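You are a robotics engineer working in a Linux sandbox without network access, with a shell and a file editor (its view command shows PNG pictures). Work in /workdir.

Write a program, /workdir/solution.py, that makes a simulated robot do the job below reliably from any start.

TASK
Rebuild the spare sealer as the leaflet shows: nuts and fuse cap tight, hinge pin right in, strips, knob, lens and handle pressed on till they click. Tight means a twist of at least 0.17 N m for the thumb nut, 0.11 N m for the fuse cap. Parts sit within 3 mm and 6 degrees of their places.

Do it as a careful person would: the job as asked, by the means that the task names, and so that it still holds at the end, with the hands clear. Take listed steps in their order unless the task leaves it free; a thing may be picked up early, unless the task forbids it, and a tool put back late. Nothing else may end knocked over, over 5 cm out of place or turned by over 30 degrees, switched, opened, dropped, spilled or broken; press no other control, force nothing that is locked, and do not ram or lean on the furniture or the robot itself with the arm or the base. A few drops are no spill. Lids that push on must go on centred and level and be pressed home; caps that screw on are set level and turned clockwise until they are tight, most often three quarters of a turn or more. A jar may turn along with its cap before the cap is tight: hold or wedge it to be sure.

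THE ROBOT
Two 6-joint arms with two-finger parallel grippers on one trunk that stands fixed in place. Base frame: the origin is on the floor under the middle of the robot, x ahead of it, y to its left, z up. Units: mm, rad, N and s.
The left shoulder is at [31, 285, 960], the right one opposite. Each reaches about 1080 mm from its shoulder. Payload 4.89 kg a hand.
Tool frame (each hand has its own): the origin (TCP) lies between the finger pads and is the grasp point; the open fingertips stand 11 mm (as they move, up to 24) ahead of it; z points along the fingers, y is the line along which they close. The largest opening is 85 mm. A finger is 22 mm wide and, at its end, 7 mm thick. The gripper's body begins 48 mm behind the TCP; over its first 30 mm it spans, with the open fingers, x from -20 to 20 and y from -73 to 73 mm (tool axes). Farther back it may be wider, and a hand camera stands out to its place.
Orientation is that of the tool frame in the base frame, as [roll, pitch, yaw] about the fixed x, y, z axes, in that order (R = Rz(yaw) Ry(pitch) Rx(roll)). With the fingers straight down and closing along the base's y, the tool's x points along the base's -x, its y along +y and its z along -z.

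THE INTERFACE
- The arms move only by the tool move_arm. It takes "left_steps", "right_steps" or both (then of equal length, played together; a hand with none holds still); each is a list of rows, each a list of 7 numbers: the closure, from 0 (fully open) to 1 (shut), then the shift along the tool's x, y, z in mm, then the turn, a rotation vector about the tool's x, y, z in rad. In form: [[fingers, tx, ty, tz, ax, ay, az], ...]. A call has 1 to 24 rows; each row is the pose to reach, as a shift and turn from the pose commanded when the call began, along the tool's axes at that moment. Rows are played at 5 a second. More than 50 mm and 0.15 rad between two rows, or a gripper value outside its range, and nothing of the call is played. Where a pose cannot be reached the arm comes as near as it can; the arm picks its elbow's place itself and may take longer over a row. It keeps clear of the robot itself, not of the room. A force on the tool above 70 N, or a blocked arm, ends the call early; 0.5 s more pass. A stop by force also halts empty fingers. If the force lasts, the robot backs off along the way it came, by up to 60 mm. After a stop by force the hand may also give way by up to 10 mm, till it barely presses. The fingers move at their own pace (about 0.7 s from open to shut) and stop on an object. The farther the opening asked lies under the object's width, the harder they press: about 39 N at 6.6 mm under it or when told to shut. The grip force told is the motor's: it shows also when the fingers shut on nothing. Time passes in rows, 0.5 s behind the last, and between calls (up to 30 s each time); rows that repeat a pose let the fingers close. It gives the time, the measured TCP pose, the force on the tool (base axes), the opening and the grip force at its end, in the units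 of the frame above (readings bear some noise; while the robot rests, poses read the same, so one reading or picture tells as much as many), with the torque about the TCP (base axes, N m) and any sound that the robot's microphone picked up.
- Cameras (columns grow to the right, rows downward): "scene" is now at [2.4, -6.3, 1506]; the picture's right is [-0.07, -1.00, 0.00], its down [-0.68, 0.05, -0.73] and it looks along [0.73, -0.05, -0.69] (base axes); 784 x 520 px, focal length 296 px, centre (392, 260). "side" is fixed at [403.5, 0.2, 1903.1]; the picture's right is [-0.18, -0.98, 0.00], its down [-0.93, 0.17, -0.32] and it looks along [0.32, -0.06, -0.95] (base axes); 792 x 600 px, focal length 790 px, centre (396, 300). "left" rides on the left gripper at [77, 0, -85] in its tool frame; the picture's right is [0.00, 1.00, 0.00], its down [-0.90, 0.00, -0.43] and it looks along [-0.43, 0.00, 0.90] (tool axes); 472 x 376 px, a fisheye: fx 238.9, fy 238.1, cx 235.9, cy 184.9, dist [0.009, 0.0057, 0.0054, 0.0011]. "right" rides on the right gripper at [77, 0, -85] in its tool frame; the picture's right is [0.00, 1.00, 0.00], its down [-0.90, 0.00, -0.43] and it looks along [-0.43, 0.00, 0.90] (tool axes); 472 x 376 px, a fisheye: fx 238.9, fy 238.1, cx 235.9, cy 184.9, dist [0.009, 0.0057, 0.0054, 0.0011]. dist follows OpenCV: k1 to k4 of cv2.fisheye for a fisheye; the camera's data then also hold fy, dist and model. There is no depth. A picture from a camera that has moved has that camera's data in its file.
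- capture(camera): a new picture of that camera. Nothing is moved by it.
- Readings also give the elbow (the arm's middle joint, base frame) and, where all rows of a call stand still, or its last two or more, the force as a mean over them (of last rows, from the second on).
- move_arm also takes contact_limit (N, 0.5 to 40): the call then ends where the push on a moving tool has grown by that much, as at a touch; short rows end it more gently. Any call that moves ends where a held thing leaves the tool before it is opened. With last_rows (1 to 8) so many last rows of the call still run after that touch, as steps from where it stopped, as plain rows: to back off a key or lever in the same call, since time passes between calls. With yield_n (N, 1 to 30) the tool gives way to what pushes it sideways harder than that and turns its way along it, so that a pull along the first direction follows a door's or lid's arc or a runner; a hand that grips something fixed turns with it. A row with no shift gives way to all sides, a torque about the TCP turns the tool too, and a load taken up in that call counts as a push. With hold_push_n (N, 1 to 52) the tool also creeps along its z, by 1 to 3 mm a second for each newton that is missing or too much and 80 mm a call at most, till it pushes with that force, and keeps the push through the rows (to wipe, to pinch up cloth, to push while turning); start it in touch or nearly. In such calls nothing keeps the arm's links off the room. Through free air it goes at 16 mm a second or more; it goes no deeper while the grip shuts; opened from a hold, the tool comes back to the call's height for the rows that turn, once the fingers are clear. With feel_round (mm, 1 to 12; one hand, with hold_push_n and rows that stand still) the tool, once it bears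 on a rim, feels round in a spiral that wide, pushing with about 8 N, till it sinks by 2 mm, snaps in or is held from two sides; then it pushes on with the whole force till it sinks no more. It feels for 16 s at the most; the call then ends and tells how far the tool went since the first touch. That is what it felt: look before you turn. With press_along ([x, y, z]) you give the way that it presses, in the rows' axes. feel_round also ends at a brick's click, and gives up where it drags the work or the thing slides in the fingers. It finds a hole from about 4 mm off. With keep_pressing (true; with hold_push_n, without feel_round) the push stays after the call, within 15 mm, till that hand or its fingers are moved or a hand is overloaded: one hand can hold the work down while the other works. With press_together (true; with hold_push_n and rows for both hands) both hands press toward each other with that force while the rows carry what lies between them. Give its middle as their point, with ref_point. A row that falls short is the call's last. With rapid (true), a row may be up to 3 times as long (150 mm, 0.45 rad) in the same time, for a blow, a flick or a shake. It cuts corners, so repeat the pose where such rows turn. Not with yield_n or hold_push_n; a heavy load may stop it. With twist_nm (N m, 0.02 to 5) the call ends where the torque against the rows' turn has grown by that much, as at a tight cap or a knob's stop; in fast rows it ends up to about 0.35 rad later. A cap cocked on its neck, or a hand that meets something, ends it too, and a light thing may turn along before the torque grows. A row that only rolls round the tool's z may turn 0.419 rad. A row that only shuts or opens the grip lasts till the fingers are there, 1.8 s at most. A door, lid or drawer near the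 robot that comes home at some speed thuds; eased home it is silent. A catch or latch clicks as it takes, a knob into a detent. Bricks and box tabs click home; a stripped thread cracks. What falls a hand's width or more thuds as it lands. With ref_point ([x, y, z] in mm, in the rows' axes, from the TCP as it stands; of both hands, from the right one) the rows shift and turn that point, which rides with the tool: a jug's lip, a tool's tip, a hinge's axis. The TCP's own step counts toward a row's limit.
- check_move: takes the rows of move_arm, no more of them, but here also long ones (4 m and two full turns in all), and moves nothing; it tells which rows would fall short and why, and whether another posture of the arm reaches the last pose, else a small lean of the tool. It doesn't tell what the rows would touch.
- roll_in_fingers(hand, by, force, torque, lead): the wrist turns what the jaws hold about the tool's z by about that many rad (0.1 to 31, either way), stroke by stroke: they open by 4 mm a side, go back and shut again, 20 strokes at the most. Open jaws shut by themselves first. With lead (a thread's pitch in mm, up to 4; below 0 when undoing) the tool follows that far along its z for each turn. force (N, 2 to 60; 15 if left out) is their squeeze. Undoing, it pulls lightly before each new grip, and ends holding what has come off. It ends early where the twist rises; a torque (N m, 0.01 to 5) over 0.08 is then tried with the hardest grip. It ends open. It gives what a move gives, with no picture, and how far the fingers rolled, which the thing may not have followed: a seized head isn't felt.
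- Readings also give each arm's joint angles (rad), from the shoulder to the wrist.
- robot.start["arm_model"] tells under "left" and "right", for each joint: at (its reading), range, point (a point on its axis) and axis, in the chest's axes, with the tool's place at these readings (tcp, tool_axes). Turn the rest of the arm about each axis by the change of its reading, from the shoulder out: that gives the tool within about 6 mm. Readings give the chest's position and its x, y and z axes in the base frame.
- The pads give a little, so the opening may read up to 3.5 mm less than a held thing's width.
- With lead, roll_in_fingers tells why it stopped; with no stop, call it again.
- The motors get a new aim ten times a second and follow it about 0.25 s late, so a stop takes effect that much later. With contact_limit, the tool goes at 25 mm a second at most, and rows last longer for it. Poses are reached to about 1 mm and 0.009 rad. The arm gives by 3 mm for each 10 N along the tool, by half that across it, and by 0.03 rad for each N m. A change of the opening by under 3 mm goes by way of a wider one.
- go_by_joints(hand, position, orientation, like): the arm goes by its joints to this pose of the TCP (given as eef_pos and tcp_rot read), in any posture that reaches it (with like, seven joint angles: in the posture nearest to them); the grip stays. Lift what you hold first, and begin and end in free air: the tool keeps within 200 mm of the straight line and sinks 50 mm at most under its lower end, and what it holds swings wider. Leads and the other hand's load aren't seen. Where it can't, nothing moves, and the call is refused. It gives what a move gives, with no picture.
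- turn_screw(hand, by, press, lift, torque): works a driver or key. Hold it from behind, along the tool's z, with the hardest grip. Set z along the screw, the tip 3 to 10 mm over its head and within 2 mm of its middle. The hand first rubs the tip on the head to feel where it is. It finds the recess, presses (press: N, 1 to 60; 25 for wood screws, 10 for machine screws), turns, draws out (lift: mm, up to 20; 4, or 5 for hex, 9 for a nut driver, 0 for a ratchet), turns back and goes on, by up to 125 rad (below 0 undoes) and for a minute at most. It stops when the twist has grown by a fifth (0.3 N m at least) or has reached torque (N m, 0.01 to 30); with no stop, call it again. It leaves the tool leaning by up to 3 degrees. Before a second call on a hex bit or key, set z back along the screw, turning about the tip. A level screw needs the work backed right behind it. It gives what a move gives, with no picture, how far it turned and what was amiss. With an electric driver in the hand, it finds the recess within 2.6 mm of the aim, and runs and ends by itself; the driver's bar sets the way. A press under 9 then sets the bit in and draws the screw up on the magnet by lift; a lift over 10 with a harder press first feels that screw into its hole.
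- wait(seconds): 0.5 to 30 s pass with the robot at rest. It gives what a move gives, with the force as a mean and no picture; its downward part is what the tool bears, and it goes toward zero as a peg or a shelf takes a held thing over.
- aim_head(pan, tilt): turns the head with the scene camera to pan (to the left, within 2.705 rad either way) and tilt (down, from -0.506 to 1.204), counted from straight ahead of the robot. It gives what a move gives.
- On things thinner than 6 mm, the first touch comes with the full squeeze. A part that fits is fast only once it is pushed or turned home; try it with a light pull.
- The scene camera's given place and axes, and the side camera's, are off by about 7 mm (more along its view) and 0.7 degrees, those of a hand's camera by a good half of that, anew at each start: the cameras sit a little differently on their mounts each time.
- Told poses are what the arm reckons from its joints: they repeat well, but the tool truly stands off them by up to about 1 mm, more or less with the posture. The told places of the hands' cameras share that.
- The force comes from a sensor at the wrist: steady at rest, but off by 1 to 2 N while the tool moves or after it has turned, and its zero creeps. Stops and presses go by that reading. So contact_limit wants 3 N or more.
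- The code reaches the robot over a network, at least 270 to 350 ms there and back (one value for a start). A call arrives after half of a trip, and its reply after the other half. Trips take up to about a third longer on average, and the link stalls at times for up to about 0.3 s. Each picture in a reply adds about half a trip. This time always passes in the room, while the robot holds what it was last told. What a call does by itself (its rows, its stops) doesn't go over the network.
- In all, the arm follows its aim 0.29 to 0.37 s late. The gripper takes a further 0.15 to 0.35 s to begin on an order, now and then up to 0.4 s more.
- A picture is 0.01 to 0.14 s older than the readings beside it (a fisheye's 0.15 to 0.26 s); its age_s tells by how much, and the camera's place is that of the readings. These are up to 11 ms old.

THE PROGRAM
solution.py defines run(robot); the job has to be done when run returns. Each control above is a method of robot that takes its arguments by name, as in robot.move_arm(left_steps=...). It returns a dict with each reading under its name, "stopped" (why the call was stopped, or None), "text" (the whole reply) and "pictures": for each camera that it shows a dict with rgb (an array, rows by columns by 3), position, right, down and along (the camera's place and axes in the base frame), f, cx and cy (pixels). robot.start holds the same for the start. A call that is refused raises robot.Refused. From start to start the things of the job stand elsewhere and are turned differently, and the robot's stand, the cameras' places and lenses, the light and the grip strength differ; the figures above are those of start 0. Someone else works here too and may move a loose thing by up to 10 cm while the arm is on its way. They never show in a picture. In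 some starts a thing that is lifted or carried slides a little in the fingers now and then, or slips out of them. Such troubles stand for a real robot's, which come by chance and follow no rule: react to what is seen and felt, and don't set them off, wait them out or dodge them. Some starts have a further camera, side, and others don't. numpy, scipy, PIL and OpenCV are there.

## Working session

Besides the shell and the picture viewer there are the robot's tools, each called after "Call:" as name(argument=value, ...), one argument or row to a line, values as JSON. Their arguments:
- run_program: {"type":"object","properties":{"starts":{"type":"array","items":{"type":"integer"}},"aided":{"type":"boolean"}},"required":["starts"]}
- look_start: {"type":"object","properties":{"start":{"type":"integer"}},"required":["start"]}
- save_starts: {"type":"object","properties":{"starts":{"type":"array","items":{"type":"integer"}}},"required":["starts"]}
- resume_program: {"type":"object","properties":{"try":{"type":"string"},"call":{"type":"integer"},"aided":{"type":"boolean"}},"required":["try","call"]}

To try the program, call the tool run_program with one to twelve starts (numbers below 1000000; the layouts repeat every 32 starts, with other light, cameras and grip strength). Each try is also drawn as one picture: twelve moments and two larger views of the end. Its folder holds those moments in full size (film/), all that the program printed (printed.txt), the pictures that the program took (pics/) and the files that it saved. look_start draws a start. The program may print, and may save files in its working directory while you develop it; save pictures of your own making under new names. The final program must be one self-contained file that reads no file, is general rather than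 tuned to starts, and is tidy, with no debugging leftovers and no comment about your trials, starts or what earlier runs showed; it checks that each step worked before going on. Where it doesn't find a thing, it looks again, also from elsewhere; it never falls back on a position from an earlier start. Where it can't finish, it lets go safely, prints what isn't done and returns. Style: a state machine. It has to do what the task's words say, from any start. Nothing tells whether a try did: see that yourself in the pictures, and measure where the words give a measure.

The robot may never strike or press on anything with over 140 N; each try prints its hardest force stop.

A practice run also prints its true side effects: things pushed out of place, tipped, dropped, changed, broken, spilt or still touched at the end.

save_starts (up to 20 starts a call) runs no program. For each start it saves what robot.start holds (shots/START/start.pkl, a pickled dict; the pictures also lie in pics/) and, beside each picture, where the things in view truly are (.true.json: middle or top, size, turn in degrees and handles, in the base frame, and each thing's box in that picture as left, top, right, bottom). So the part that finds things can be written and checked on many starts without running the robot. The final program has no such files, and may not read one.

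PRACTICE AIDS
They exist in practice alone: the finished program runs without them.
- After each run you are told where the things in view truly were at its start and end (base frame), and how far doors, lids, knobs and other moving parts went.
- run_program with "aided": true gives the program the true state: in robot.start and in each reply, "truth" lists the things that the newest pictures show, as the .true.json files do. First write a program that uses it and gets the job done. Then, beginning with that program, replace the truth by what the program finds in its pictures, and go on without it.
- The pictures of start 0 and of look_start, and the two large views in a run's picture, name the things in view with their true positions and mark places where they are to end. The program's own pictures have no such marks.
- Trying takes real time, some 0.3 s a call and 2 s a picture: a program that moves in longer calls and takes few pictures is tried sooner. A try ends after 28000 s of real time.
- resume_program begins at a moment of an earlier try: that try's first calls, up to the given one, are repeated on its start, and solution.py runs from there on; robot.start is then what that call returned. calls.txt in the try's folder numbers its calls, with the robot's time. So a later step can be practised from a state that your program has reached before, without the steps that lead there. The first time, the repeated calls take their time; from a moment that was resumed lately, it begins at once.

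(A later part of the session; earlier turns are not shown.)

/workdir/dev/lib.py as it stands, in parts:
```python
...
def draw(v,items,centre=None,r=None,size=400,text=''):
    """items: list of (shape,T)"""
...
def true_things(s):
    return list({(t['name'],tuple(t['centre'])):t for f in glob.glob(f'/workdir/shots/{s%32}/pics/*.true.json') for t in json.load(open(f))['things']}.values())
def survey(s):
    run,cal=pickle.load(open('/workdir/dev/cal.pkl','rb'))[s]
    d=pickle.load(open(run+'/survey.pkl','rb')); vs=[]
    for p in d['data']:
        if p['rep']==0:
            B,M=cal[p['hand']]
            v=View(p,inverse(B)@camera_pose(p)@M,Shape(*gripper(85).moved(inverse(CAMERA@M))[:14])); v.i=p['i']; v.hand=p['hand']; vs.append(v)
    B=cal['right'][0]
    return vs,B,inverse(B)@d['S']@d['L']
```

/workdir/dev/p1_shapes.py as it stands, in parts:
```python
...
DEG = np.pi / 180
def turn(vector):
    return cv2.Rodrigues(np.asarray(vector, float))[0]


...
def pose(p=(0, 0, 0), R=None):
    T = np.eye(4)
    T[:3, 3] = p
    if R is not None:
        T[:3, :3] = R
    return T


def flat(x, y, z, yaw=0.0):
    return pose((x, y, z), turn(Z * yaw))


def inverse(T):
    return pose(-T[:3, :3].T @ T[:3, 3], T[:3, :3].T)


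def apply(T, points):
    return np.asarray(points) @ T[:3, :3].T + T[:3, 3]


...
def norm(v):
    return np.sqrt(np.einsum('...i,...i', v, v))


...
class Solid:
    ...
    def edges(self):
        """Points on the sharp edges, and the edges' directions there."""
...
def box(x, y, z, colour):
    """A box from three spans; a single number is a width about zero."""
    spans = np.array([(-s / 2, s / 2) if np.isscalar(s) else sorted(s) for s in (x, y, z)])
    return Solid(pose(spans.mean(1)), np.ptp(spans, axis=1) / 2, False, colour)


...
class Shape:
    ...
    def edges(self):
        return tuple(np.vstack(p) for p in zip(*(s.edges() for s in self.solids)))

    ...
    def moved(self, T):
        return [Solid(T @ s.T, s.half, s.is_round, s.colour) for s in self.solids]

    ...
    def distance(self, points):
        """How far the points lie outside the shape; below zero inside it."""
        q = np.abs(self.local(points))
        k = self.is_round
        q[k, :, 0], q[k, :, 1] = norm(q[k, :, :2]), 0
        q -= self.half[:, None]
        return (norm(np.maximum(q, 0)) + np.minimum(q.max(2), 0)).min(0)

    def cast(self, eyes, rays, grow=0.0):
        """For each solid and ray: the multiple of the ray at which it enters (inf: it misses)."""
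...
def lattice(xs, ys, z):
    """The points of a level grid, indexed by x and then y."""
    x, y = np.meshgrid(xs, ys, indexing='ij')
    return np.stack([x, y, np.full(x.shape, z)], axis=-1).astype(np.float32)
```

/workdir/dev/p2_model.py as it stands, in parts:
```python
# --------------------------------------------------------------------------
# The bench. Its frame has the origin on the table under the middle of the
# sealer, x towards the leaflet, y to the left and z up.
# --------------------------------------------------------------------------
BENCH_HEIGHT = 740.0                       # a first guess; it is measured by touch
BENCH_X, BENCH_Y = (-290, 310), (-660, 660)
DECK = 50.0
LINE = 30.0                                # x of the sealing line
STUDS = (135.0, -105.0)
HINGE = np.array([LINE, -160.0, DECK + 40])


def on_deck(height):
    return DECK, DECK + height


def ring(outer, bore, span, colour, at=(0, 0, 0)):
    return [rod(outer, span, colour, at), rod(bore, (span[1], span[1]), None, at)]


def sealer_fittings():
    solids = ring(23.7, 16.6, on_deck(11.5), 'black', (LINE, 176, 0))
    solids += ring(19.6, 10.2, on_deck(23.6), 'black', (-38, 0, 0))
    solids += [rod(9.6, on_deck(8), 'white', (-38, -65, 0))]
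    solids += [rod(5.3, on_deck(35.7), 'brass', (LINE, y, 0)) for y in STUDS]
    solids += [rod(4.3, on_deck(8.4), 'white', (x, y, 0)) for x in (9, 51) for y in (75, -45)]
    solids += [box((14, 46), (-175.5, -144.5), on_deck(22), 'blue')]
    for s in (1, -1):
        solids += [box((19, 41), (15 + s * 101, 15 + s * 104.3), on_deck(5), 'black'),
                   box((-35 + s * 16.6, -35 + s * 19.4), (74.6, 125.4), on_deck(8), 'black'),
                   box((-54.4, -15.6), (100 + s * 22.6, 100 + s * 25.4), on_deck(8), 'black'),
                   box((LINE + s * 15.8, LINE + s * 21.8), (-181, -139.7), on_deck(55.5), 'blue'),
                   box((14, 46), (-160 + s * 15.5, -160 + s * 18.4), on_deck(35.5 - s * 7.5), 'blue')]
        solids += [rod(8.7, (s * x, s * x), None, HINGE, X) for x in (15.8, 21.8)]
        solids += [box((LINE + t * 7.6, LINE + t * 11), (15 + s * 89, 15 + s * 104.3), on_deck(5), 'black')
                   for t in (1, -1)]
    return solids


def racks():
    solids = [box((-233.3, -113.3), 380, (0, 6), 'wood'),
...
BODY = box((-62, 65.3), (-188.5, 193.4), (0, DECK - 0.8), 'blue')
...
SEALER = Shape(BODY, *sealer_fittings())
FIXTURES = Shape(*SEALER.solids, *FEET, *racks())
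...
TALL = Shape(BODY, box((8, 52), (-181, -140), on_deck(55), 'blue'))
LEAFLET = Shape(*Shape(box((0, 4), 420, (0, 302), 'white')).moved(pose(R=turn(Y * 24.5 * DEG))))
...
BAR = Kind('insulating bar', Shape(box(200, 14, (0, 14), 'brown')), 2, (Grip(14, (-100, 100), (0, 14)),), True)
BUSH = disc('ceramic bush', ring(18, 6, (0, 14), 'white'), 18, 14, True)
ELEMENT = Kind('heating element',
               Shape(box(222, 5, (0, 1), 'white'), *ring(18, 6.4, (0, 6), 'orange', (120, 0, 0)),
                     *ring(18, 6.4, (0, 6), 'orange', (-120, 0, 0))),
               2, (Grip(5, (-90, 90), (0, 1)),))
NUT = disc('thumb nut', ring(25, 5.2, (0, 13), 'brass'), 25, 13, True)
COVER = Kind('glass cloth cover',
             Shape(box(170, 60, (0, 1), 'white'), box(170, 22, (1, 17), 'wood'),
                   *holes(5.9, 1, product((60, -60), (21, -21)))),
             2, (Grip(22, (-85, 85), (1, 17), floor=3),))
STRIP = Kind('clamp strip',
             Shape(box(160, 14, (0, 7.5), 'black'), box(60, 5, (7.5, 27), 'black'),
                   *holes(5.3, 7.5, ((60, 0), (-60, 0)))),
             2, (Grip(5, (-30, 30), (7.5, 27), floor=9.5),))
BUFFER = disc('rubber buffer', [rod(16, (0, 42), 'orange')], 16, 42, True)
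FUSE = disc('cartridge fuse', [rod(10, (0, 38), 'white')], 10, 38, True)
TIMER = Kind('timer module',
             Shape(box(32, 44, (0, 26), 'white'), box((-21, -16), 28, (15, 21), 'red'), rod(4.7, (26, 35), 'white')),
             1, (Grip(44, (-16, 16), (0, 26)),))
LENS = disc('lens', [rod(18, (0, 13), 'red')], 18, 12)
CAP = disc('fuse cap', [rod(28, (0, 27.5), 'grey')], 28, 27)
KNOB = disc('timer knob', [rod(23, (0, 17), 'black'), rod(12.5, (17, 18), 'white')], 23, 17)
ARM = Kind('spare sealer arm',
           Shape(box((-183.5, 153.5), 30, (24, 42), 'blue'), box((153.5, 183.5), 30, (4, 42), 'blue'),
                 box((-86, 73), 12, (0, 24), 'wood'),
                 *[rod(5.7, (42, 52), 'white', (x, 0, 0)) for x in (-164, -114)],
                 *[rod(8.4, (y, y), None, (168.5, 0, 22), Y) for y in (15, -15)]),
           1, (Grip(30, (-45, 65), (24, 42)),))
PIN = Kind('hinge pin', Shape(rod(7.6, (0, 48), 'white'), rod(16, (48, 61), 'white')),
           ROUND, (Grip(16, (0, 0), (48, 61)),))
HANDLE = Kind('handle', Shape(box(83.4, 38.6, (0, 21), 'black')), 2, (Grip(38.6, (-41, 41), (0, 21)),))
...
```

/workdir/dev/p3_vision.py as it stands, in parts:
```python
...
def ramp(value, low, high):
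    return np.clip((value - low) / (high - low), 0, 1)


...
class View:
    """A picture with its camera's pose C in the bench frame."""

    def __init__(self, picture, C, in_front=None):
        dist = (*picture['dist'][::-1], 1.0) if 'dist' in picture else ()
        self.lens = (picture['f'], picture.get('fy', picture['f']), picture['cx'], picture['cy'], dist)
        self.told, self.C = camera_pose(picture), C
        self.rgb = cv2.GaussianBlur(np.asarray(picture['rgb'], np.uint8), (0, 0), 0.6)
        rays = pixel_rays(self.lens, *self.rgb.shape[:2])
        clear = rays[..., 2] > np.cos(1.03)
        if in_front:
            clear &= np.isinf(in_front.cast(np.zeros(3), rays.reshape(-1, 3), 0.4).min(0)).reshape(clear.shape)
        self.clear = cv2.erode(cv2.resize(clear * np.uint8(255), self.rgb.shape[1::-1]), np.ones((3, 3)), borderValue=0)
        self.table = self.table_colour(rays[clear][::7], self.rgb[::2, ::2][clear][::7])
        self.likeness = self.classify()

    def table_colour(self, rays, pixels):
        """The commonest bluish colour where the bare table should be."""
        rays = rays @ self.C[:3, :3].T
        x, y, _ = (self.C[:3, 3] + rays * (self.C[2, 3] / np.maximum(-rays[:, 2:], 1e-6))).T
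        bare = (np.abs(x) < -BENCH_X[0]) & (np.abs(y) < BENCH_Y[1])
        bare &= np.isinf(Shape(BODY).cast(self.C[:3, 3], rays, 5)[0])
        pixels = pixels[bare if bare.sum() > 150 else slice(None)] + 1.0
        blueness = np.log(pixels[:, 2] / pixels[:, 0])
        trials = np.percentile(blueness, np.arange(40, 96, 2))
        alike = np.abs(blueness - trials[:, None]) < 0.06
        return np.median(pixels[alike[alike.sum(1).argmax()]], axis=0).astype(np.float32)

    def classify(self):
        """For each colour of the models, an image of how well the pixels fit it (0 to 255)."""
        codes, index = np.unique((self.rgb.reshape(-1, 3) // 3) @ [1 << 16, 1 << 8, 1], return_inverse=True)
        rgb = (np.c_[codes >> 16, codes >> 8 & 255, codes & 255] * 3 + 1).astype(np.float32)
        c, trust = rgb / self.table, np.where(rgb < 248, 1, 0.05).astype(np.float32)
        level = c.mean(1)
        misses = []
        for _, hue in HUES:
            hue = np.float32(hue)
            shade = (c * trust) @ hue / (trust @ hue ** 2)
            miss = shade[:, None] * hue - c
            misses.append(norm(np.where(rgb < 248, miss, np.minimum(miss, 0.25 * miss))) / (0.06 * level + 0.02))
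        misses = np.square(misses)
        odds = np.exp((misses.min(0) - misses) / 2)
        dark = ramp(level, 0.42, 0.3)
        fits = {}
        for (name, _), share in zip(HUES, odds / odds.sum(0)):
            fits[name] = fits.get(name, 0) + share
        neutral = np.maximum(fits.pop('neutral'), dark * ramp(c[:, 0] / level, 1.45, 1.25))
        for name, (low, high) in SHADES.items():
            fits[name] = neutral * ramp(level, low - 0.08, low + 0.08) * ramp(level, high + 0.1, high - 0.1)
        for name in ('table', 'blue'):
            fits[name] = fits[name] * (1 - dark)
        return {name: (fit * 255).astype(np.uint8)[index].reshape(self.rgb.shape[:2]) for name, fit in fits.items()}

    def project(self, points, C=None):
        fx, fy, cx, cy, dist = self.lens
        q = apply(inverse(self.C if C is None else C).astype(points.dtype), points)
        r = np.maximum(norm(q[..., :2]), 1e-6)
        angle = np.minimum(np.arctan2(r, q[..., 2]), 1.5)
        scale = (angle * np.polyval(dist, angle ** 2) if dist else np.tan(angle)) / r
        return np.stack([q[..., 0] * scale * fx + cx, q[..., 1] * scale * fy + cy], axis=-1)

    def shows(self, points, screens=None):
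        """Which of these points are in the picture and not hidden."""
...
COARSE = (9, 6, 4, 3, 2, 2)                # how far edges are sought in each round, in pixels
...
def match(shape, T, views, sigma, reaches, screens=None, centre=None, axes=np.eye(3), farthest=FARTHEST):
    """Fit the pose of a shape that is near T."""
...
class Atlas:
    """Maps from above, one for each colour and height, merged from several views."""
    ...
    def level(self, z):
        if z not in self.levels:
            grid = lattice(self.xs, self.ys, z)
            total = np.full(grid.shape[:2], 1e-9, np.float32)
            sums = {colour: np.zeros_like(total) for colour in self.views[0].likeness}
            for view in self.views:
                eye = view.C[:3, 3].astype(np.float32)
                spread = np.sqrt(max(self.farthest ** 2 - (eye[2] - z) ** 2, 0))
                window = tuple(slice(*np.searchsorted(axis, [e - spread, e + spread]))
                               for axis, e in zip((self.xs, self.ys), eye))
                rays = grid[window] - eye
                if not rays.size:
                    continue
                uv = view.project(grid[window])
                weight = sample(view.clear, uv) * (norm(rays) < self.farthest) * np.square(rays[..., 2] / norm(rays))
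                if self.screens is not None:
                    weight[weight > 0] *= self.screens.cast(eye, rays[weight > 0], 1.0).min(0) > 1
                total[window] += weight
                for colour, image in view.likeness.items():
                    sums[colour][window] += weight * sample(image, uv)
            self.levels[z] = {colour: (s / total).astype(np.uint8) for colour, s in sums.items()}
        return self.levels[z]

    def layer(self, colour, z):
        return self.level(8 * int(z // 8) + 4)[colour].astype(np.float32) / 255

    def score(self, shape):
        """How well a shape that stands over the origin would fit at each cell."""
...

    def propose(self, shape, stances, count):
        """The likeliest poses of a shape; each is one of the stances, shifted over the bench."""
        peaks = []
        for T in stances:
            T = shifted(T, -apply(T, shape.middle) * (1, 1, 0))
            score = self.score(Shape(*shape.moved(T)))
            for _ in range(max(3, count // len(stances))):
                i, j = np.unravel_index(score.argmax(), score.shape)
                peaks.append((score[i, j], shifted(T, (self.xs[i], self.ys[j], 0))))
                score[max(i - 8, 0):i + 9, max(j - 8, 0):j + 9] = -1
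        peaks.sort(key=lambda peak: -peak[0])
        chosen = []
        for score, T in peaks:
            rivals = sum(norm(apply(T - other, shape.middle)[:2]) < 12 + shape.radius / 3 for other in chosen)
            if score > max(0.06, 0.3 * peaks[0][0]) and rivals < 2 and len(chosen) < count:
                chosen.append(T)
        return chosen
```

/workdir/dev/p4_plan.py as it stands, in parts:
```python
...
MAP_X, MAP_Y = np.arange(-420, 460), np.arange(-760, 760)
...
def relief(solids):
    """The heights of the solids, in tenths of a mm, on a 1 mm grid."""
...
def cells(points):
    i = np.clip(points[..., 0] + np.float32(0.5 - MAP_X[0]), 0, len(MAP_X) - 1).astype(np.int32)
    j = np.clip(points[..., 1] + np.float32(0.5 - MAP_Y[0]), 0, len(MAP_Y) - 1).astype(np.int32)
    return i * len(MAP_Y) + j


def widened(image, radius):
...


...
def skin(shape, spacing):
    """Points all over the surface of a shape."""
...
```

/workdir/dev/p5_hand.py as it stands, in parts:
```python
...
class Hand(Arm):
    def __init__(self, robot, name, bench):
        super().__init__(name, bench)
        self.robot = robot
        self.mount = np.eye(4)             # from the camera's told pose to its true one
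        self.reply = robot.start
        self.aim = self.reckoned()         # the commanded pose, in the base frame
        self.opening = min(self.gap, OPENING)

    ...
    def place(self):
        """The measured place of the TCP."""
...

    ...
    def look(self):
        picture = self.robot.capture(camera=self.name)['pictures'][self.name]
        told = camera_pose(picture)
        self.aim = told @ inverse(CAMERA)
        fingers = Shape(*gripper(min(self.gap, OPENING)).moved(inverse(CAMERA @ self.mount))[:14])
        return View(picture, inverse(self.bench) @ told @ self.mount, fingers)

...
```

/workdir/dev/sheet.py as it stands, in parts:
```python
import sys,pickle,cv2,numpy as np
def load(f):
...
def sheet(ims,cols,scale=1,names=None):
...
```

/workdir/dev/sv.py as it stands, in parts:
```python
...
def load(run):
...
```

View /workdir/v/a.png

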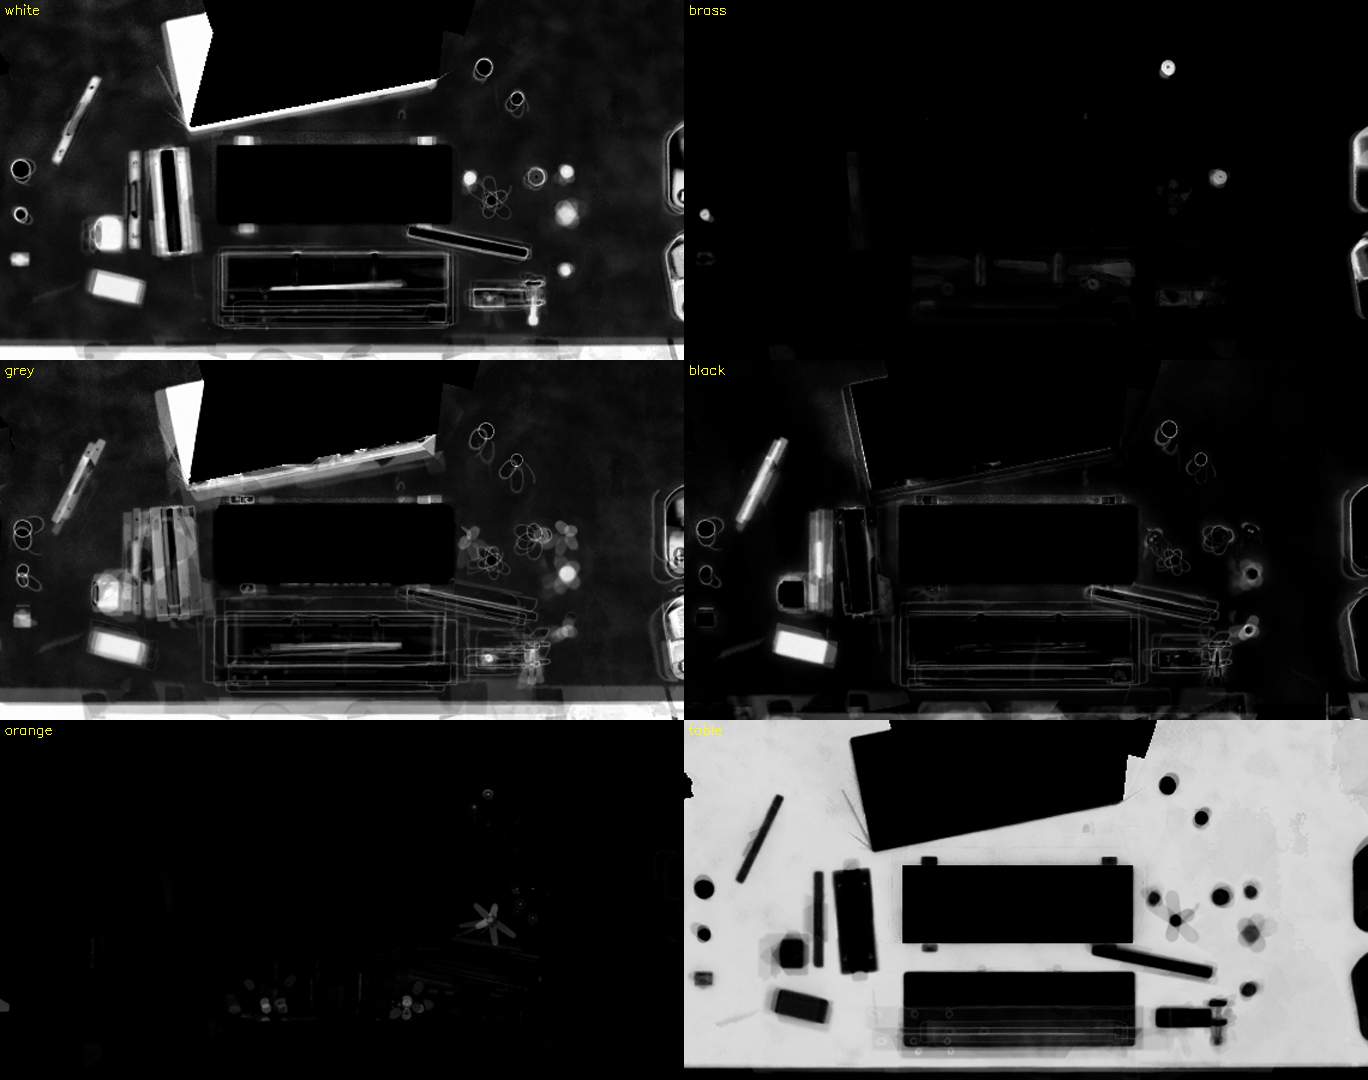

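```bash
cd /workdir && python3 - <<'E'
s=open('dev/p3_vision.py').read()
s=s.replace('''    def propose(self, shape, stances, count):
        """The likeliest poses of a shape; each is one of the stances, shifted over the bench."""''','''    def propose(self, shape, stances, count, allowed=True):
        """The likeliest poses of a shape; each is one of the stances, with its middle over an allowed cell."""''')
s=s.replace("score = self.score(Shape(*shape.moved(T)))","score = self.score(Shape(*shape.moved(T))) * allowed")
open('dev/p3_vision.py','w').write(s)
s=open('dev/p2_model.py').read()
s=s.replace("""

# --------------------------------------------------------------------------
# The parts.""","""LEAFLET_STAND = Shape(*LEAFLET.solids, *LEAFLET.moved(flat(254, 0, 0, np.pi)), box((0, 254), 420, (0, 3), 'white'))


# --------------------------------------------------------------------------
# The parts.""",1).replace("\n\n\n\n","\n\n\n")
s=s.replace('''

# --------------------------------------------------------------------------
# The gripper''','''

# --------------------------------------------------------------------------
# The leaflet's steps
# --------------------------------------------------------------------------
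class Fix(Enum):
    REST = auto()
    CLICK = auto()
    SCREW = auto()
    PUSH = auto()


@dataclass(frozen=True, eq=False)
class Step:
    kind: Kind
    seat: np.ndarray                       # the part's pose when it is in place
    entry: float                           # it meets its counterpart this far from there
    fix: Fix = Fix.REST
    base: Kind = None                      # the part that it goes on, if that is not the sealer itself
    torque: float = 0.0
    pitch: float = 0.0
    thread: float = 0.0                    # the length that is screwed in


def on_line(y, height, x=LINE):
    return flat(x, y, DECK + height, -np.pi / 2)


STEPS = (Step(BAR, on_line(15, 0), 5),
         *(Step(BUSH, on_line(y, 0), 35.5) for y in STUDS),
         Step(ELEMENT, on_line(15, 14), 21.5),
         *(Step(NUT, on_line(y, 20), 15.5, Fix.SCREW, torque=0.17, pitch=1.0, thread=6.5) for y in STUDS),
         Step(COVER, on_line(15, 0), 15),
         *(Step(STRIP, on_line(15, 1, x), 7.4, Fix.CLICK) for x in (51, 9)),
         Step(BUFFER, on_line(176, 0), 11.5),
         Step(FUSE, flat(-38, 0, DECK), 23.6),
         Step(TIMER, flat(-35, 100, DECK), 8),
         Step(LENS, flat(-38, -65, DECK), 8, Fix.CLICK),
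         Step(CAP, flat(-38, 0, DECK + 14), 24, Fix.SCREW, torque=0.11, pitch=1.5, thread=5.5),
         Step(KNOB, flat(-35, 100, DECK + 26), 9, Fix.CLICK, TIMER),
         Step(ARM, on_line(8.5, 18), 33.5),
         Step(PIN, pose(HINGE + X * 26.2, turn(-Y * np.pi / 2)), 48, Fix.PUSH),
         Step(HANDLE, on_line(147.5, 60), 10, Fix.CLICK, ARM))


# --------------------------------------------------------------------------
# The gripper''',1)
open('dev/p2_model.py','w').write(s)
E
cat > dev/p6_bench.py <<'E'
# --------------------------------------------------------------------------
# What lies where
# --------------------------------------------------------------------------
SEARCH_X, SEARCH_Y = (-276, 300), (-600, 580)
SEARCH_ORDER = (COVER, HANDLE, TIMER, BAR, ELEMENT, STRIP, ARM, LENS, NUT, BUFFER, BUSH, CAP, KNOB, PIN, FUSE)
RAISED = {BAR: (12,), ELEMENT: (8, 18), ARM: (10,), PIN: (10,)}    # heights of the racks for long parts
FOUND = 0.33                               # the least support of a part that counts as seen


def upright_stances(kind):
    """The ways in which a part is laid out."""
    lying = pose((0, 0, 4), turn(Y * 85 * DEG)) if kind is PIN else np.eye(4)
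    sweep = 2 * np.pi / (1 if kind is PIN else kind.turns)
    yaws = np.linspace(0, sweep, int(sweep * kind.shape.radius / 9) + 1, endpoint=False)
    return [flat(0, 0, z, yaw) @ lying for yaw in yaws for z in (0, *RAISED.get(kind, ()))]


@dataclass(eq=False)
class Part:
    kind: Kind
    T: np.ndarray = None                   # None while its place is not known
    fitted: bool = False

    @property
    def centre(self):
        return apply(self.T, self.kind.shape.middle)

    @property
    def solids(self):
        return [s for s in self.kind.shape.moved(self.T) if s.colour]


class Bench:
    def __init__(self, leaflet):
        self.leaflet = leaflet
        self.parts = [Part(step.kind) for step in STEPS]
        self.clutter = np.full((len(MAP_X), len(MAP_Y)), 650, np.int16)

    def fixed(self):
        return [*FIXTURES.solids, *LEAFLET_STAND.moved(self.leaflet)]

    def loose(self, without=None):
        return [s for part in self.parts if part is not without and part.T is not None for s in part.solids]

    def heights(self, without=None):
        return np.maximum(relief(self.fixed() + self.loose(without)), self.clutter)

    def screens(self, place, radius, without=None):
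        """The things that may hide what lies within a radius of a place."""
        solids = [s for s in self.fixed() + self.loose(without) if s.colour and s is not BODY]
        return Shape(BODY, *(s for s in solids if Shape(s).distance(place)[0] < radius + 50))

    def fit_leaflet(self, views):
        L = self.leaflet
        found = match(LEAFLET, L, views, (20, 20, 0, 0, 0.02, 0.1), (14, *COARSE), TALL, L[:3, 3], L[:3, :3], 700)
        if found.support > FOUND:
            self.leaflet = found.T

    def fit(self, part, T, views):
        """Fit a part that lies near T to the views that show it best."""
        shape = part.kind.shape
        centre, probes = apply(T, shape.middle), apply(T, shape.edges[0][::5])
        screens = self.screens(centre, shape.radius, part)
        views = sorted(views, key=lambda v: norm(v.C[:3, 3] - centre) - 500 * v.shows(probes, screens).mean())[:5]
        leans = part.kind in RAISED
        return match(shape, T, views, (5, 5, 8 * leans, 0.1 * leans, 0.1 * leans, 0.1), COARSE, screens)

    def seek(self, part, atlas, stances):
        """Look for a part; it gets its pose if it is found."""
        part.T = None
        shape, others = part.kind.shape, self.loose()
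        taken = widened(relief(others + LEAFLET_STAND.moved(self.leaflet)), 3).ravel()
        allowed = taken[cells(lattice(atlas.xs, atlas.ys, 0))] == 0
        trials = atlas.propose(shape, stances, 8 if shape.radius < 40 else 4, allowed)
        solid, core = Shape(*SEALER.solids, *others), skin(shape, 6)
        fits = [self.fit(part, T, atlas.views) for T in trials]
        fits = [m for m in fits if m.seen > 0.8 and solid.distance(apply(m.T, core)).min() > -3]
        self.fits = fits
        best = max(fits, key=lambda m: m.support, default=None)
        if best and best.support > FOUND:
            part.T = best.T

    def atlas(self, views, x_span=SEARCH_X, y_span=SEARCH_Y):
        return Atlas(views, x_span, y_span, 2, Shape(*TALL.solids, *LEAFLET.moved(self.leaflet)))

    def survey(self, views):
        """Find all parts that are not yet fitted, and whatever else lies on the table."""
        atlas = self.atlas(views)
        todo = sorted((p for p in self.parts if not p.fitted), key=lambda p: SEARCH_ORDER.index(p.kind))
        for part in todo:
            part.T = None
        for part in todo:
            self.seek(part, atlas, upright_stances(part.kind))
        covered = np.ones(self.clutter.shape, np.uint8)
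        table = cv2.resize(atlas.layer('table', 0), None, fx=2, fy=2)
        i, j = SEARCH_X[0] - MAP_X[0], SEARCH_Y[0] - MAP_Y[0]
        covered[i:i + table.shape[0], j:j + table.shape[1]] = table < 0.25
        covered[:i] = 0
        covered[widened(relief(self.fixed() + self.loose()), 9) > 0] = 0
        self.clutter = cv2.morphologyEx(covered, cv2.MORPH_OPEN, np.ones((9, 9))) * np.int16(550)
        self.clutter[i:, np.abs(MAP_Y) > 640] = 1100
        self.clutter[np.ix_(MAP_X > 90, np.abs(MAP_Y) > 660)] = 2900
E
cat > /tmp/t6.py <<'E'
import sys; sys.path.insert(0,'/workdir/dev')
from lib import *
old=Bench.seek
def seek(self,part,atlas,st):
    old(self,part,atlas,st); k=part.kind
    tr=[apply(inverse(B),np.array(t['centre'],float)) for t in tt if t['name']==k.name]
    if not tr and part.T is not None: tr=[part.centre]
    er=lambda m:min([norm(apply(m.T,k.shape.middle)-t) for t in tr] or [99])
    g=[m for m in self.fits if er(m)<10]; b=[m for m in self.fits if er(m)>=10]
    g=max(g,key=lambda m:m.support,default=None); b=max([m.support for m in b] or [0])
    ok=g and part.T is g.T
    print(f"{k.name.split()[-1]}:{g.support*100 if g else 0:.0f}/{b*100:.0f}"+('' if ok else '!!')+(f'e{er(g):.0f}' if g and er(g)>3 else ''),end=' ')
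Bench.seek=seek
for s in map(int,sys.argv[1:]):
    vs,B,L=survey(s); t0=time.time(); tt=true_things(s)
    b=Bench(L); b.fit_leaflet(vs); print(s,end=' ')
    b.survey([v for v in vs if v.i in(0,3) or v.i>4])
    print(round(time.time()-t0))
    pickle.dump(([p.T for p in b.parts],b.leaflet,b.clutter,B),open(f'/tmp/b{s}.pkl','wb'))
E
python3 /tmp/t6.py 0 5 7 9 11 12 > /tmp/o1 & python3 /tmp/t6.py 21 22 24 25 26; wait; cat /tmp/o1
```

```text
21 cover:79/17 handle:85/40 module:78/31 bar:47/28 element:91/32 strip:83/61 strip:80/59 arm:54/0 lens:92/55 nut:57/39 nut:47/39 buffer:59/18 bush:85/48 bush:84/50 cap:62/40 knob:78/25 pin:0/44!! fuse:65/39 20
22 cover:68/18 handle:85/32 module:73/31 bar:66/40 element:89/32 strip:84/64 strip:82/64 arm:57/0 lens:93/47 nut:68/41 nut:65/41 buffer:64/23 bush:89/68 bush:87/68 cap:60/48 knob:81/27 pin:65/47 fuse:82/39 21
24 cover:84/0 handle:87/38 module:82/28 bar:78/56 element:94/32 strip:86/64 strip:86/64 arm:61/0 lens:90/48 nut:53/40 nut:48/40 buffer:66/0 bush:83/58 bush:82/58 cap:68/39 knob:78/28 pin:0/44!! fuse:72/35 20
25 cover:67/0 handle:78/27 module:79/43 bar:70/52 element:90/34 strip:78/0 strip:78/0 arm:52/0 lens:98/45 nut:63/35 nut:46/35 buffer:64/15 bush:89/66 bush:85/66 cap:65/42 knob:82/27 pin:0/44!! fuse:67/27 19
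26 cover:79/35 handle:86/38 module:72/35 bar:71/46 element:84/33 strip:83/0 strip:83/0 arm:63/0 lens:86/50 nut:63/41 nut:39/41!! buffer:59/11 bush:75/45 bush:0/45!! cap:64/41 knob:0/28!! pin:0/43!! fuse:0/45!! 19
0 cover:80/19 handle:83/34 module:81/42 bar:76/49 element:81/32 strip:79/59 strip:74/59 arm:53/0 lens:87/50 nut:66/34 nut:42/34 buffer:54/32 bush:87/58 bush:80/58 cap:62/42 knob:79/26 pin:0/45!! fuse:79/42 21
5 cover:79/51 handle:84/30 module:71/30 bar:65/52e4 element:84/33 strip:84/66 strip:82/66e3 arm:48/0 lens:95/51 nut:56/40 nut:51/40 buffer:62/0 bush:88/59 bush:84/59 cap:54/48 knob:79/33 pin:71/50 fuse:65/62 21
7 cover:59/23 handle:84/29 module:0/30!! bar:63/52 element:75/33 strip:78/0e3 strip:76/0e3 arm:50/0 lens:82/40 nut:57/45 nut:44/45!! buffer:56/21 bush:0/49!! bush:0/43!! cap:60/43 knob:85/21 pin:0/46!! fuse:0/31!! 19
9 cover:83/39 handle:84/33 module:78/38 bar:59/35 element:86/35 strip:82/61 strip:81/0 arm:52/0 lens:66/53 nut:59/36 nut:51/36 buffer:55/19 bush:88/68 bush:0/68!! cap:62/55 knob:76/23 pin:0/52!! fuse:68/66 19
11 cover:82/0 handle:85/30 module:87/32 bar:66/54 element:97/34 strip:83/67 strip:82/57 arm:57/0 lens:80/55 nut:72/44 nut:67/44 buffer:63/42 bush:90/67 bush:90/67 cap:66/31 knob:83/20 pin:0/54!! fuse:73/36 16
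12 cover:81/0 handle:81/34 module:77/28 bar:65/48 element:96/0 strip:85/0 strip:85/0 arm:57/0 lens:88/49 nut:65/42 nut:54/42 buffer:61/0 bush:85/58 bush:84/58 cap:68/44 knob:74/25 pin:0/44!! fuse:71/44 17
```

```bash
cd /workdir && cat > /tmp/t8.py <<'E'
import sys; sys.path.insert(0,'/workdir/dev')
from lib import *
ims=[]
for s in (7,26):
    vs,B,L=survey(s); vs=[v for v in vs if v.i in(0,3) or v.i>4]
    Ts,L,cl,B=pickle.load(open(f'/tmp/b{s}.pkl','rb')); b=Bench(L); A=b.atlas(vs)
    ims+=[A.layer('white',13),A.score(BUSH.shape)]
    print([v.table.astype(int).tolist() for v in vs])
cv2.imwrite('/workdir/v/a.png',sheet([cv2.cvtColor((np.clip(i,0,1)[::-1,::-1]*255).astype(np.uint8),cv2.COLOR_GRAY2BGR) for i in ims],2,1.2))
ims=[]
for s,name,idx in ((7,'timer module',0),(7,'hinge pin',0),(0,'hinge pin',0),(26,'thumb nut',1),(0,'thumb nut',1),(26,'timer knob',0),(21,'insulating bar',0)):
    vs,B,L=survey(s); c=[apply(inverse(B),np.array(t['centre'],float)) for t in true_things(s) if t['name']==name][idx]
    for v in sorted([v for v in vs if v.shows(c[None],TALL)[0]],key=lambda v:norm(v.C[:3,3]-c))[:4]:
        u=tuple(map(float,v.project(c))); col={'thumb nut':'brass','timer knob':'black','insulating bar':'brown'}.get(name,'white')
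        ims+=[cv2.getRectSubPix(v.rgb[...,::-1].copy(),(70,70),u),cv2.cvtColor(cv2.getRectSubPix(v.likeness[col],(70,70),u),cv2.COLOR_GRAY2BGR)]
cv2.imwrite('/workdir/v/b.png',sheet(ims,8,2))
E
python3 /tmp/t8.py
```

```text
[[142, 155, 158], [162, 177, 180], [159, 173, 177], [161, 175, 179], [173, 188, 192], [167, 181, 184], [182, 197, 201], [173, 188, 192], [133, 142, 142], [226, 207, 180], [145, 154, 155], [148, 158, 158], [149, 159, 160], [139, 148, 148], [151, 161, 162], [123, 130, 130]]
[[139, 156, 165], [118, 134, 142], [156, 175, 185], [157, 176, 186], [141, 158, 168], [149, 166, 175], [157, 175, 185], [127, 143, 151], [136, 154, 166], [116, 132, 143], [151, 171, 184], [138, 156, 170], [148, 168, 182], [149, 169, 182], [163, 185, 199], [138, 156, 168]]
```

View /workdir/v/a.png

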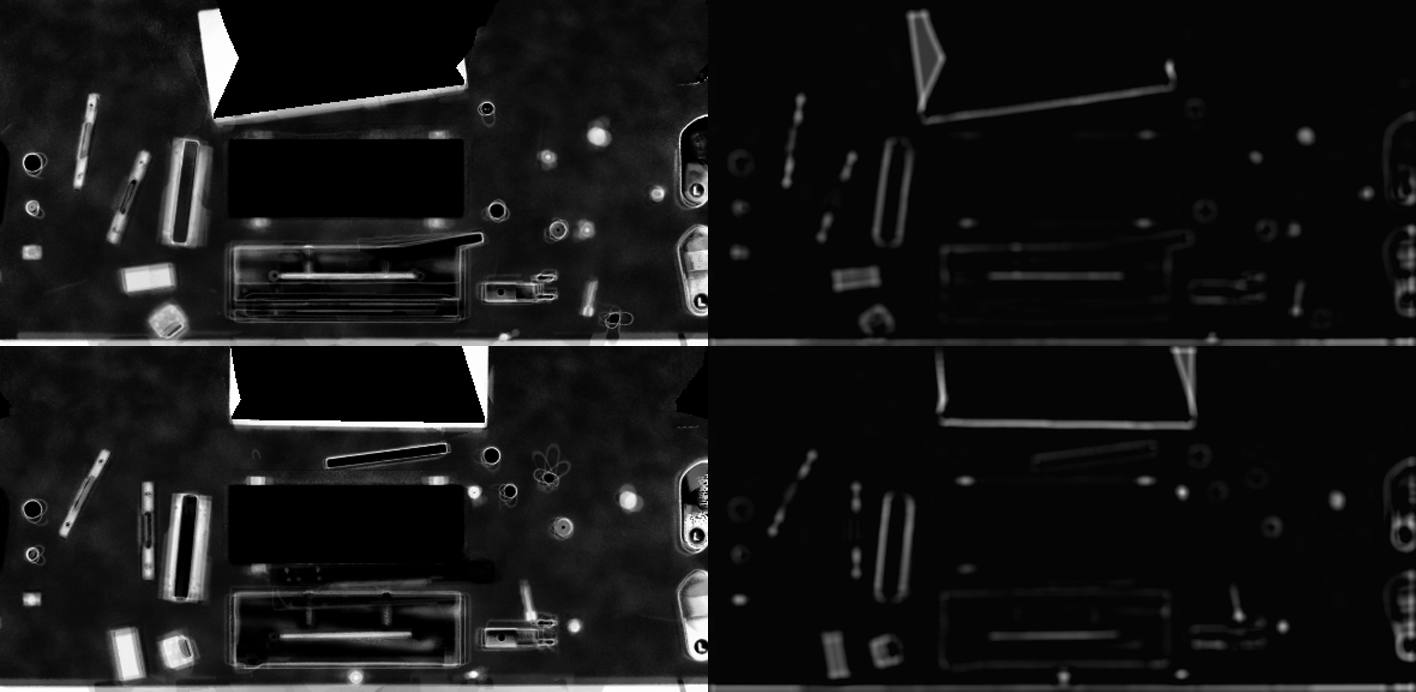

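View /workdir/v/b.png

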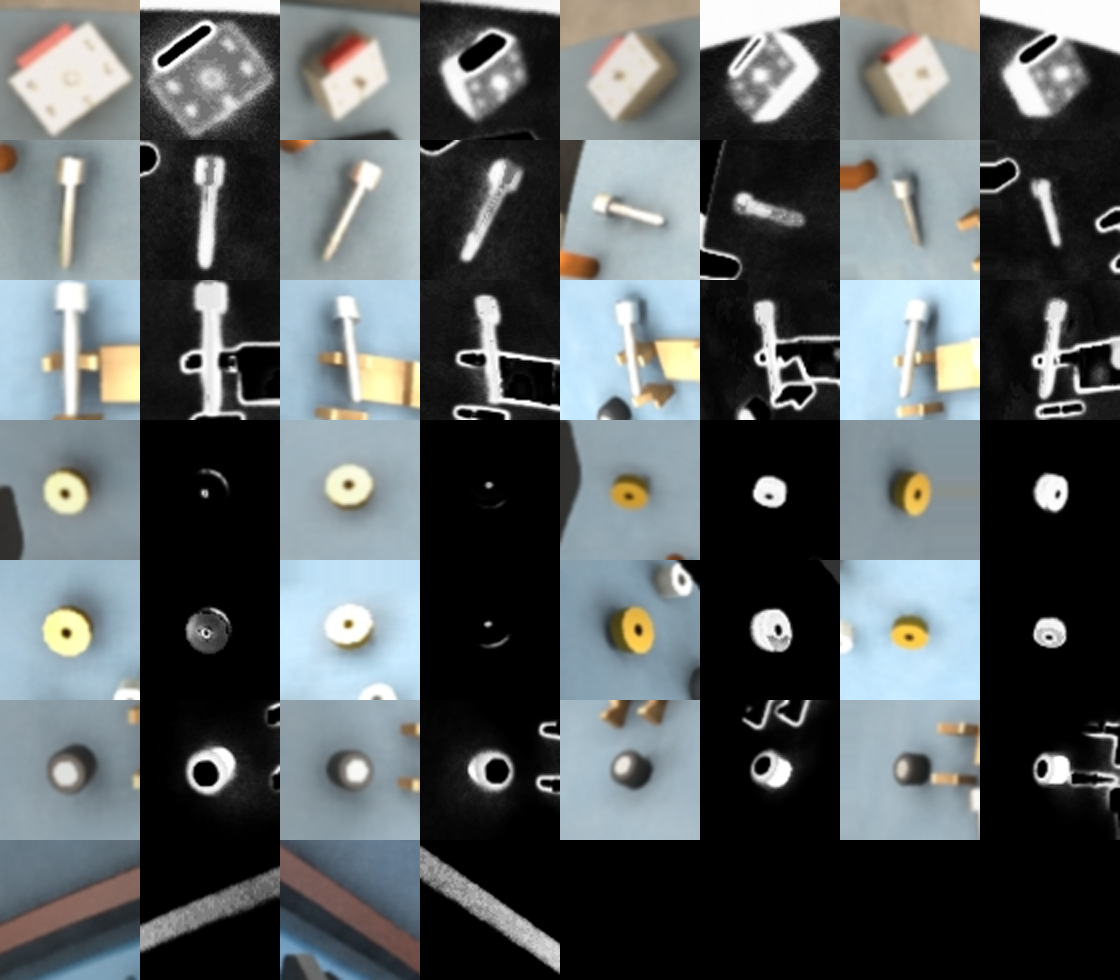

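```bash
cd /workdir && python3 - <<'E'
s=open('dev/p3_vision.py').read()
s=s.replace("def __init__(self, picture, C, in_front=None):","def __init__(self, picture, C, in_front=None, tint=None):")
s=s.replace("self.table = self.table_colour(rays[clear][::7], self.rgb[::2, ::2][clear][::7])","self.table = self.table_colour(rays[clear][::7], self.rgb[::2, ::2][clear][::7], tint)\n        self.tint = np.log(self.table[2] / self.table[0])")
s=s.replace('''pixels):
        """The commonest bluish colour where the bare table should be."""''','''pixels, tint):
        """The commonest bluish colour where the bare table should be; tint is how blue it was before."""''')
s=s.replace("        trials = np.percentile(blueness, np.arange(40, 96, 2))\n","        trials = np.percentile(blueness, np.arange(40, 96, 2), method='nearest')\n        if tint is not None:\n            trials = blueness[[np.abs(blueness - tint).argmin()]]\n")
s=s.replace("""        for name in ('table', 'blue'):
            fits[name] = fits[name] * (1 - dark)
""","""        glare = ramp(c[:, 1], 1.1, 1.2) * ramp(c[:, 0] / c[:, 2], 1.04, 1.11)
        fits['white'] = np.maximum(fits['white'], glare * ramp(c[:, 2], 0.75, 0.95))
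        fits['brass'] = np.maximum(fits['brass'], 0.8 * glare)
        for name in ('table', 'blue'):
            fits[name] = fits[name] * (1 - dark) * (1 - glare)
""")
s=s.replace("""                if self.screens is not None:
                    weight[weight > 0] *= self.screens.cast(eye, rays[weight > 0], 1.0).min(0) > 1
""","""                if self.screens is not None:
                    weight *= eye[0] + rays[..., 0] * eye[2] / (eye[2] - z) > BENCH_X[0]
                    weight[weight > 0] *= self.screens.cast(eye, rays[weight > 0], 1.0).min(0) > 1
""")
open('dev/p3_vision.py','w').write(s)
s=open('dev/p2_model.py').read()
s=s.replace("BENCH_X, BENCH_Y = (-290, 310), (-660, 660)","BENCH_X, BENCH_Y = (-270, 300), (-600, 580)")
open('dev/p2_model.py','w').write(s)
s=open('dev/p6_bench.py').read()
s=s.replace("SEARCH_X, SEARCH_Y = (-276, 300), (-600, 580)\n","").replace("SEARCH_X","BENCH_X").replace("SEARCH_Y","BENCH_Y")
s=s.replace("        trials = atlas.propose(shape, stances, 8 if shape.radius < 40 else 4, allowed)","        trials = atlas.propose(shape, stances, 10 if shape.radius < 40 else 4, allowed)")
s=s.replace("    yaws = np.linspace(0, sweep, int(sweep * kind.shape.radius / 9) + 1, endpoint=False)","    yaws = np.linspace(0, sweep, int(sweep * (kind.shape.radius / 12 + 2.5)) + 1, endpoint=False)")
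open('dev/p6_bench.py','w').write(s)
s=open('dev/p5_hand.py').read()
s=s.replace("""        self.reply = robot.start
""","""        self.tint = None
        self.reply = robot.start
""")
s=s.replace("        return View(picture, inverse(self.bench) @ told @ self.mount, fingers)","""        view = View(picture, inverse(self.bench) @ told @ self.mount, fingers, self.tint)
        self.tint = view.tint if self.tint is None else self.tint
        return view""")
open('dev/p5_hand.py','w').write(s)
s=open('dev/lib.py').read()
s=s.replace("vs=[]\n    for p in d","vs=[]; ti={}\n    for p in d").replace("[:14])); v.i","[:14]),ti.get(p['hand'])); ti.setdefault(p['hand'],v.tint); v.i")
open('dev/lib.py','w').write(s)
E
python3 /tmp/t6.py 0 5 7 9 11 12 > /tmp/o1 & python3 /tmp/t6.py 21 22 24 25 26; wait; cat /tmp/o1
```

```text
21 cover:81/52 handle:85/0 module:80/35 bar:48/26 element:92/26 strip:83/61 strip:80/0 arm:55/0 lens:92/55 nut:65/45 nut:61/45 buffer:59/17 bush:92/54 bush:91/54 cap:62/63!! knob:78/28 pin:74/57 fuse:67/47 18
22 cover:83/18 handle:85/35 module:76/35 bar:66/44 element:90/30 strip:84/62 strip:82/62 arm:57/0 lens:93/49 nut:68/48 nut:65/48 buffer:64/21 bush:94/71 bush:92/71 cap:60/53 knob:81/26 pin:66/48 fuse:78/42 18
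24 cover:85/28 handle:87/39 module:84/35 bar:78/58 element:94/29 strip:86/64 strip:86/64 arm:63/0 lens:90/46 nut:63/46 nut:61/46 buffer:66/0 bush:92/60 bush:89/60 cap:67/49 knob:78/29 pin:69/54 fuse:73/43 18
25 cover:68/25 handle:78/33 module:82/43 bar:70/51 element:91/26 strip:78/0 strip:78/0 arm:53/34 lens:98/47 nut:65/47 nut:60/47 buffer:64/15 bush:95/69 bush:90/69 cap:66/47 knob:82/22 pin:67/52 fuse:70/49 19
26 cover:81/31 handle:86/38 module:78/35 bar:71/54 element:76/26 strip:84/0 strip:83/43 arm:48/39 lens:86/51 nut:66/42 nut:63/42 buffer:59/11 bush:86/50 bush:82/50 cap:64/42 knob:78/28 pin:0/62!! fuse:79/51 21
0 cover:80/19 handle:83/34 module:83/41 bar:76/0 element:81/0 strip:78/58 strip:74/60 arm:54/35 lens:87/48 nut:66/41 nut:52/41 buffer:54/32 bush:90/60 bush:84/60 cap:63/40 knob:79/27 pin:70/63 fuse:78/43 18
5 cover:80/52 handle:84/31 module:74/30e3 bar:66/50e4 element:85/0 strip:84/66 strip:82/66e3 arm:48/0 lens:94/52 nut:67/41 nut:65/41 buffer:62/0 bush:91/62 bush:87/62 cap:54/49 knob:79/34 pin:71/49 fuse:66/61 19
7 cover:81/30 handle:84/39 module:74/30e3 bar:63/48 element:79/20 strip:79/0e3 strip:76/0e3 arm:52/0 lens:81/40 nut:62/48 nut:58/48 buffer:56/22 bush:89/68 bush:87/68 cap:60/55 knob:85/12 pin:67/50 fuse:68/35 19
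9 cover:85/40 handle:85/38 module:82/35 bar:59/43 element:87/0 strip:82/62 strip:81/62 arm:53/34 lens:67/53 nut:65/68!! nut:65/68!! buffer:55/20 bush:91/67 bush:0/67!! cap:61/54 knob:76/24 pin:0/58!! fuse:71/67 19
11 cover:82/34 handle:86/0 module:90/39 bar:67/54 element:97/33 strip:84/67 strip:81/57 arm:57/0 lens:80/53 nut:72/55 nut:67/55 buffer:63/42 bush:92/67 bush:92/67 cap:67/43 knob:84/12 pin:0/53!! fuse:74/39 19
12 cover:83/0 handle:82/0 module:81/37 bar:64/36 element:97/0 strip:85/0 strip:85/0 arm:58/0 lens:88/51 nut:67/48 nut:64/48 buffer:61/0 bush:90/63 bush:90/63 cap:68/52 knob:74/25 pin:70/54 fuse:72/57 18
```

```bash
cd /workdir && python3 - <<'E'
s=open('/tmp/t6.py').read()
s=s.replace("    g=max(g,key","    store.append((s,k.name,[(m.T,m.support,er(m)<10) for m in self.fits],tr))\n    g=max(g,key")
s=s.replace("Bench.seek=seek","Bench.seek=seek; store=[]")+"pickle.dump(store,open(f'/tmp/fits{sys.argv[1]}.pkl','wb'))\n"
open('/tmp/t6.py','w').write(s)
E
python3 /tmp/t6.py 0 5 7 9 11 12 > /tmp/o1 & python3 /tmp/t6.py 21 22 24 25 26 >/tmp/o2; wait
cat > /tmp/t8.py <<'E'
import sys; sys.path.insert(0,'/workdir/dev')
from lib import *
st=pickle.load(open('/tmp/fits0.pkl','rb'))+pickle.load(open('/tmp/fits21.pkl','rb'))
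K={k.name:k for k in SEARCH_ORDER}; ims=[]; last=None
for s,n,fits,tr in st:
    if (s,n.split()[-1]) not in [(9,'nut'),(9,'bush'),(9,'pin'),(9,'fuse'),(11,'pin'),(21,'cap'),(22,'bush'),(26,'pin'),(7,'cap'),(5,'bar'),(5,'fuse'),(26,'arm')] or last==(s,n): continue
    last=(s,n); vs,B,L=survey(s); sh=K[n].shape
    T,sup,ok=max([f for f in fits if f[2]==(n[-3:] in('bar','arm'))],key=lambda f:f[1]); c=apply(T,sh.middle)
    for v in sorted([v for v in vs if v.shows(c[None],TALL)[0]],key=lambda v:norm(v.C[:3,3]-c))[:2]:
        ims.append(draw(v,[(sh,T)],size=200,text=f'{s} {n[-4:]} {sup:.2f} {c[:2].round()}'))
    if 'pin' in n:
      for v in sorted([v for v in vs if v.shows(tr[0][None],TALL)[0]],key=lambda v:norm(v.C[:3,3]-tr[0]))[:2]:
        ims.append(draw(v,[(FIXTURES,np.eye(4))],tr[0],60,size=200,text=f'true'))
cv2.imwrite('/workdir/v/b.png',sheet(ims,8))
E
python3 /tmp/t8.py
```

```text
(no output)
```

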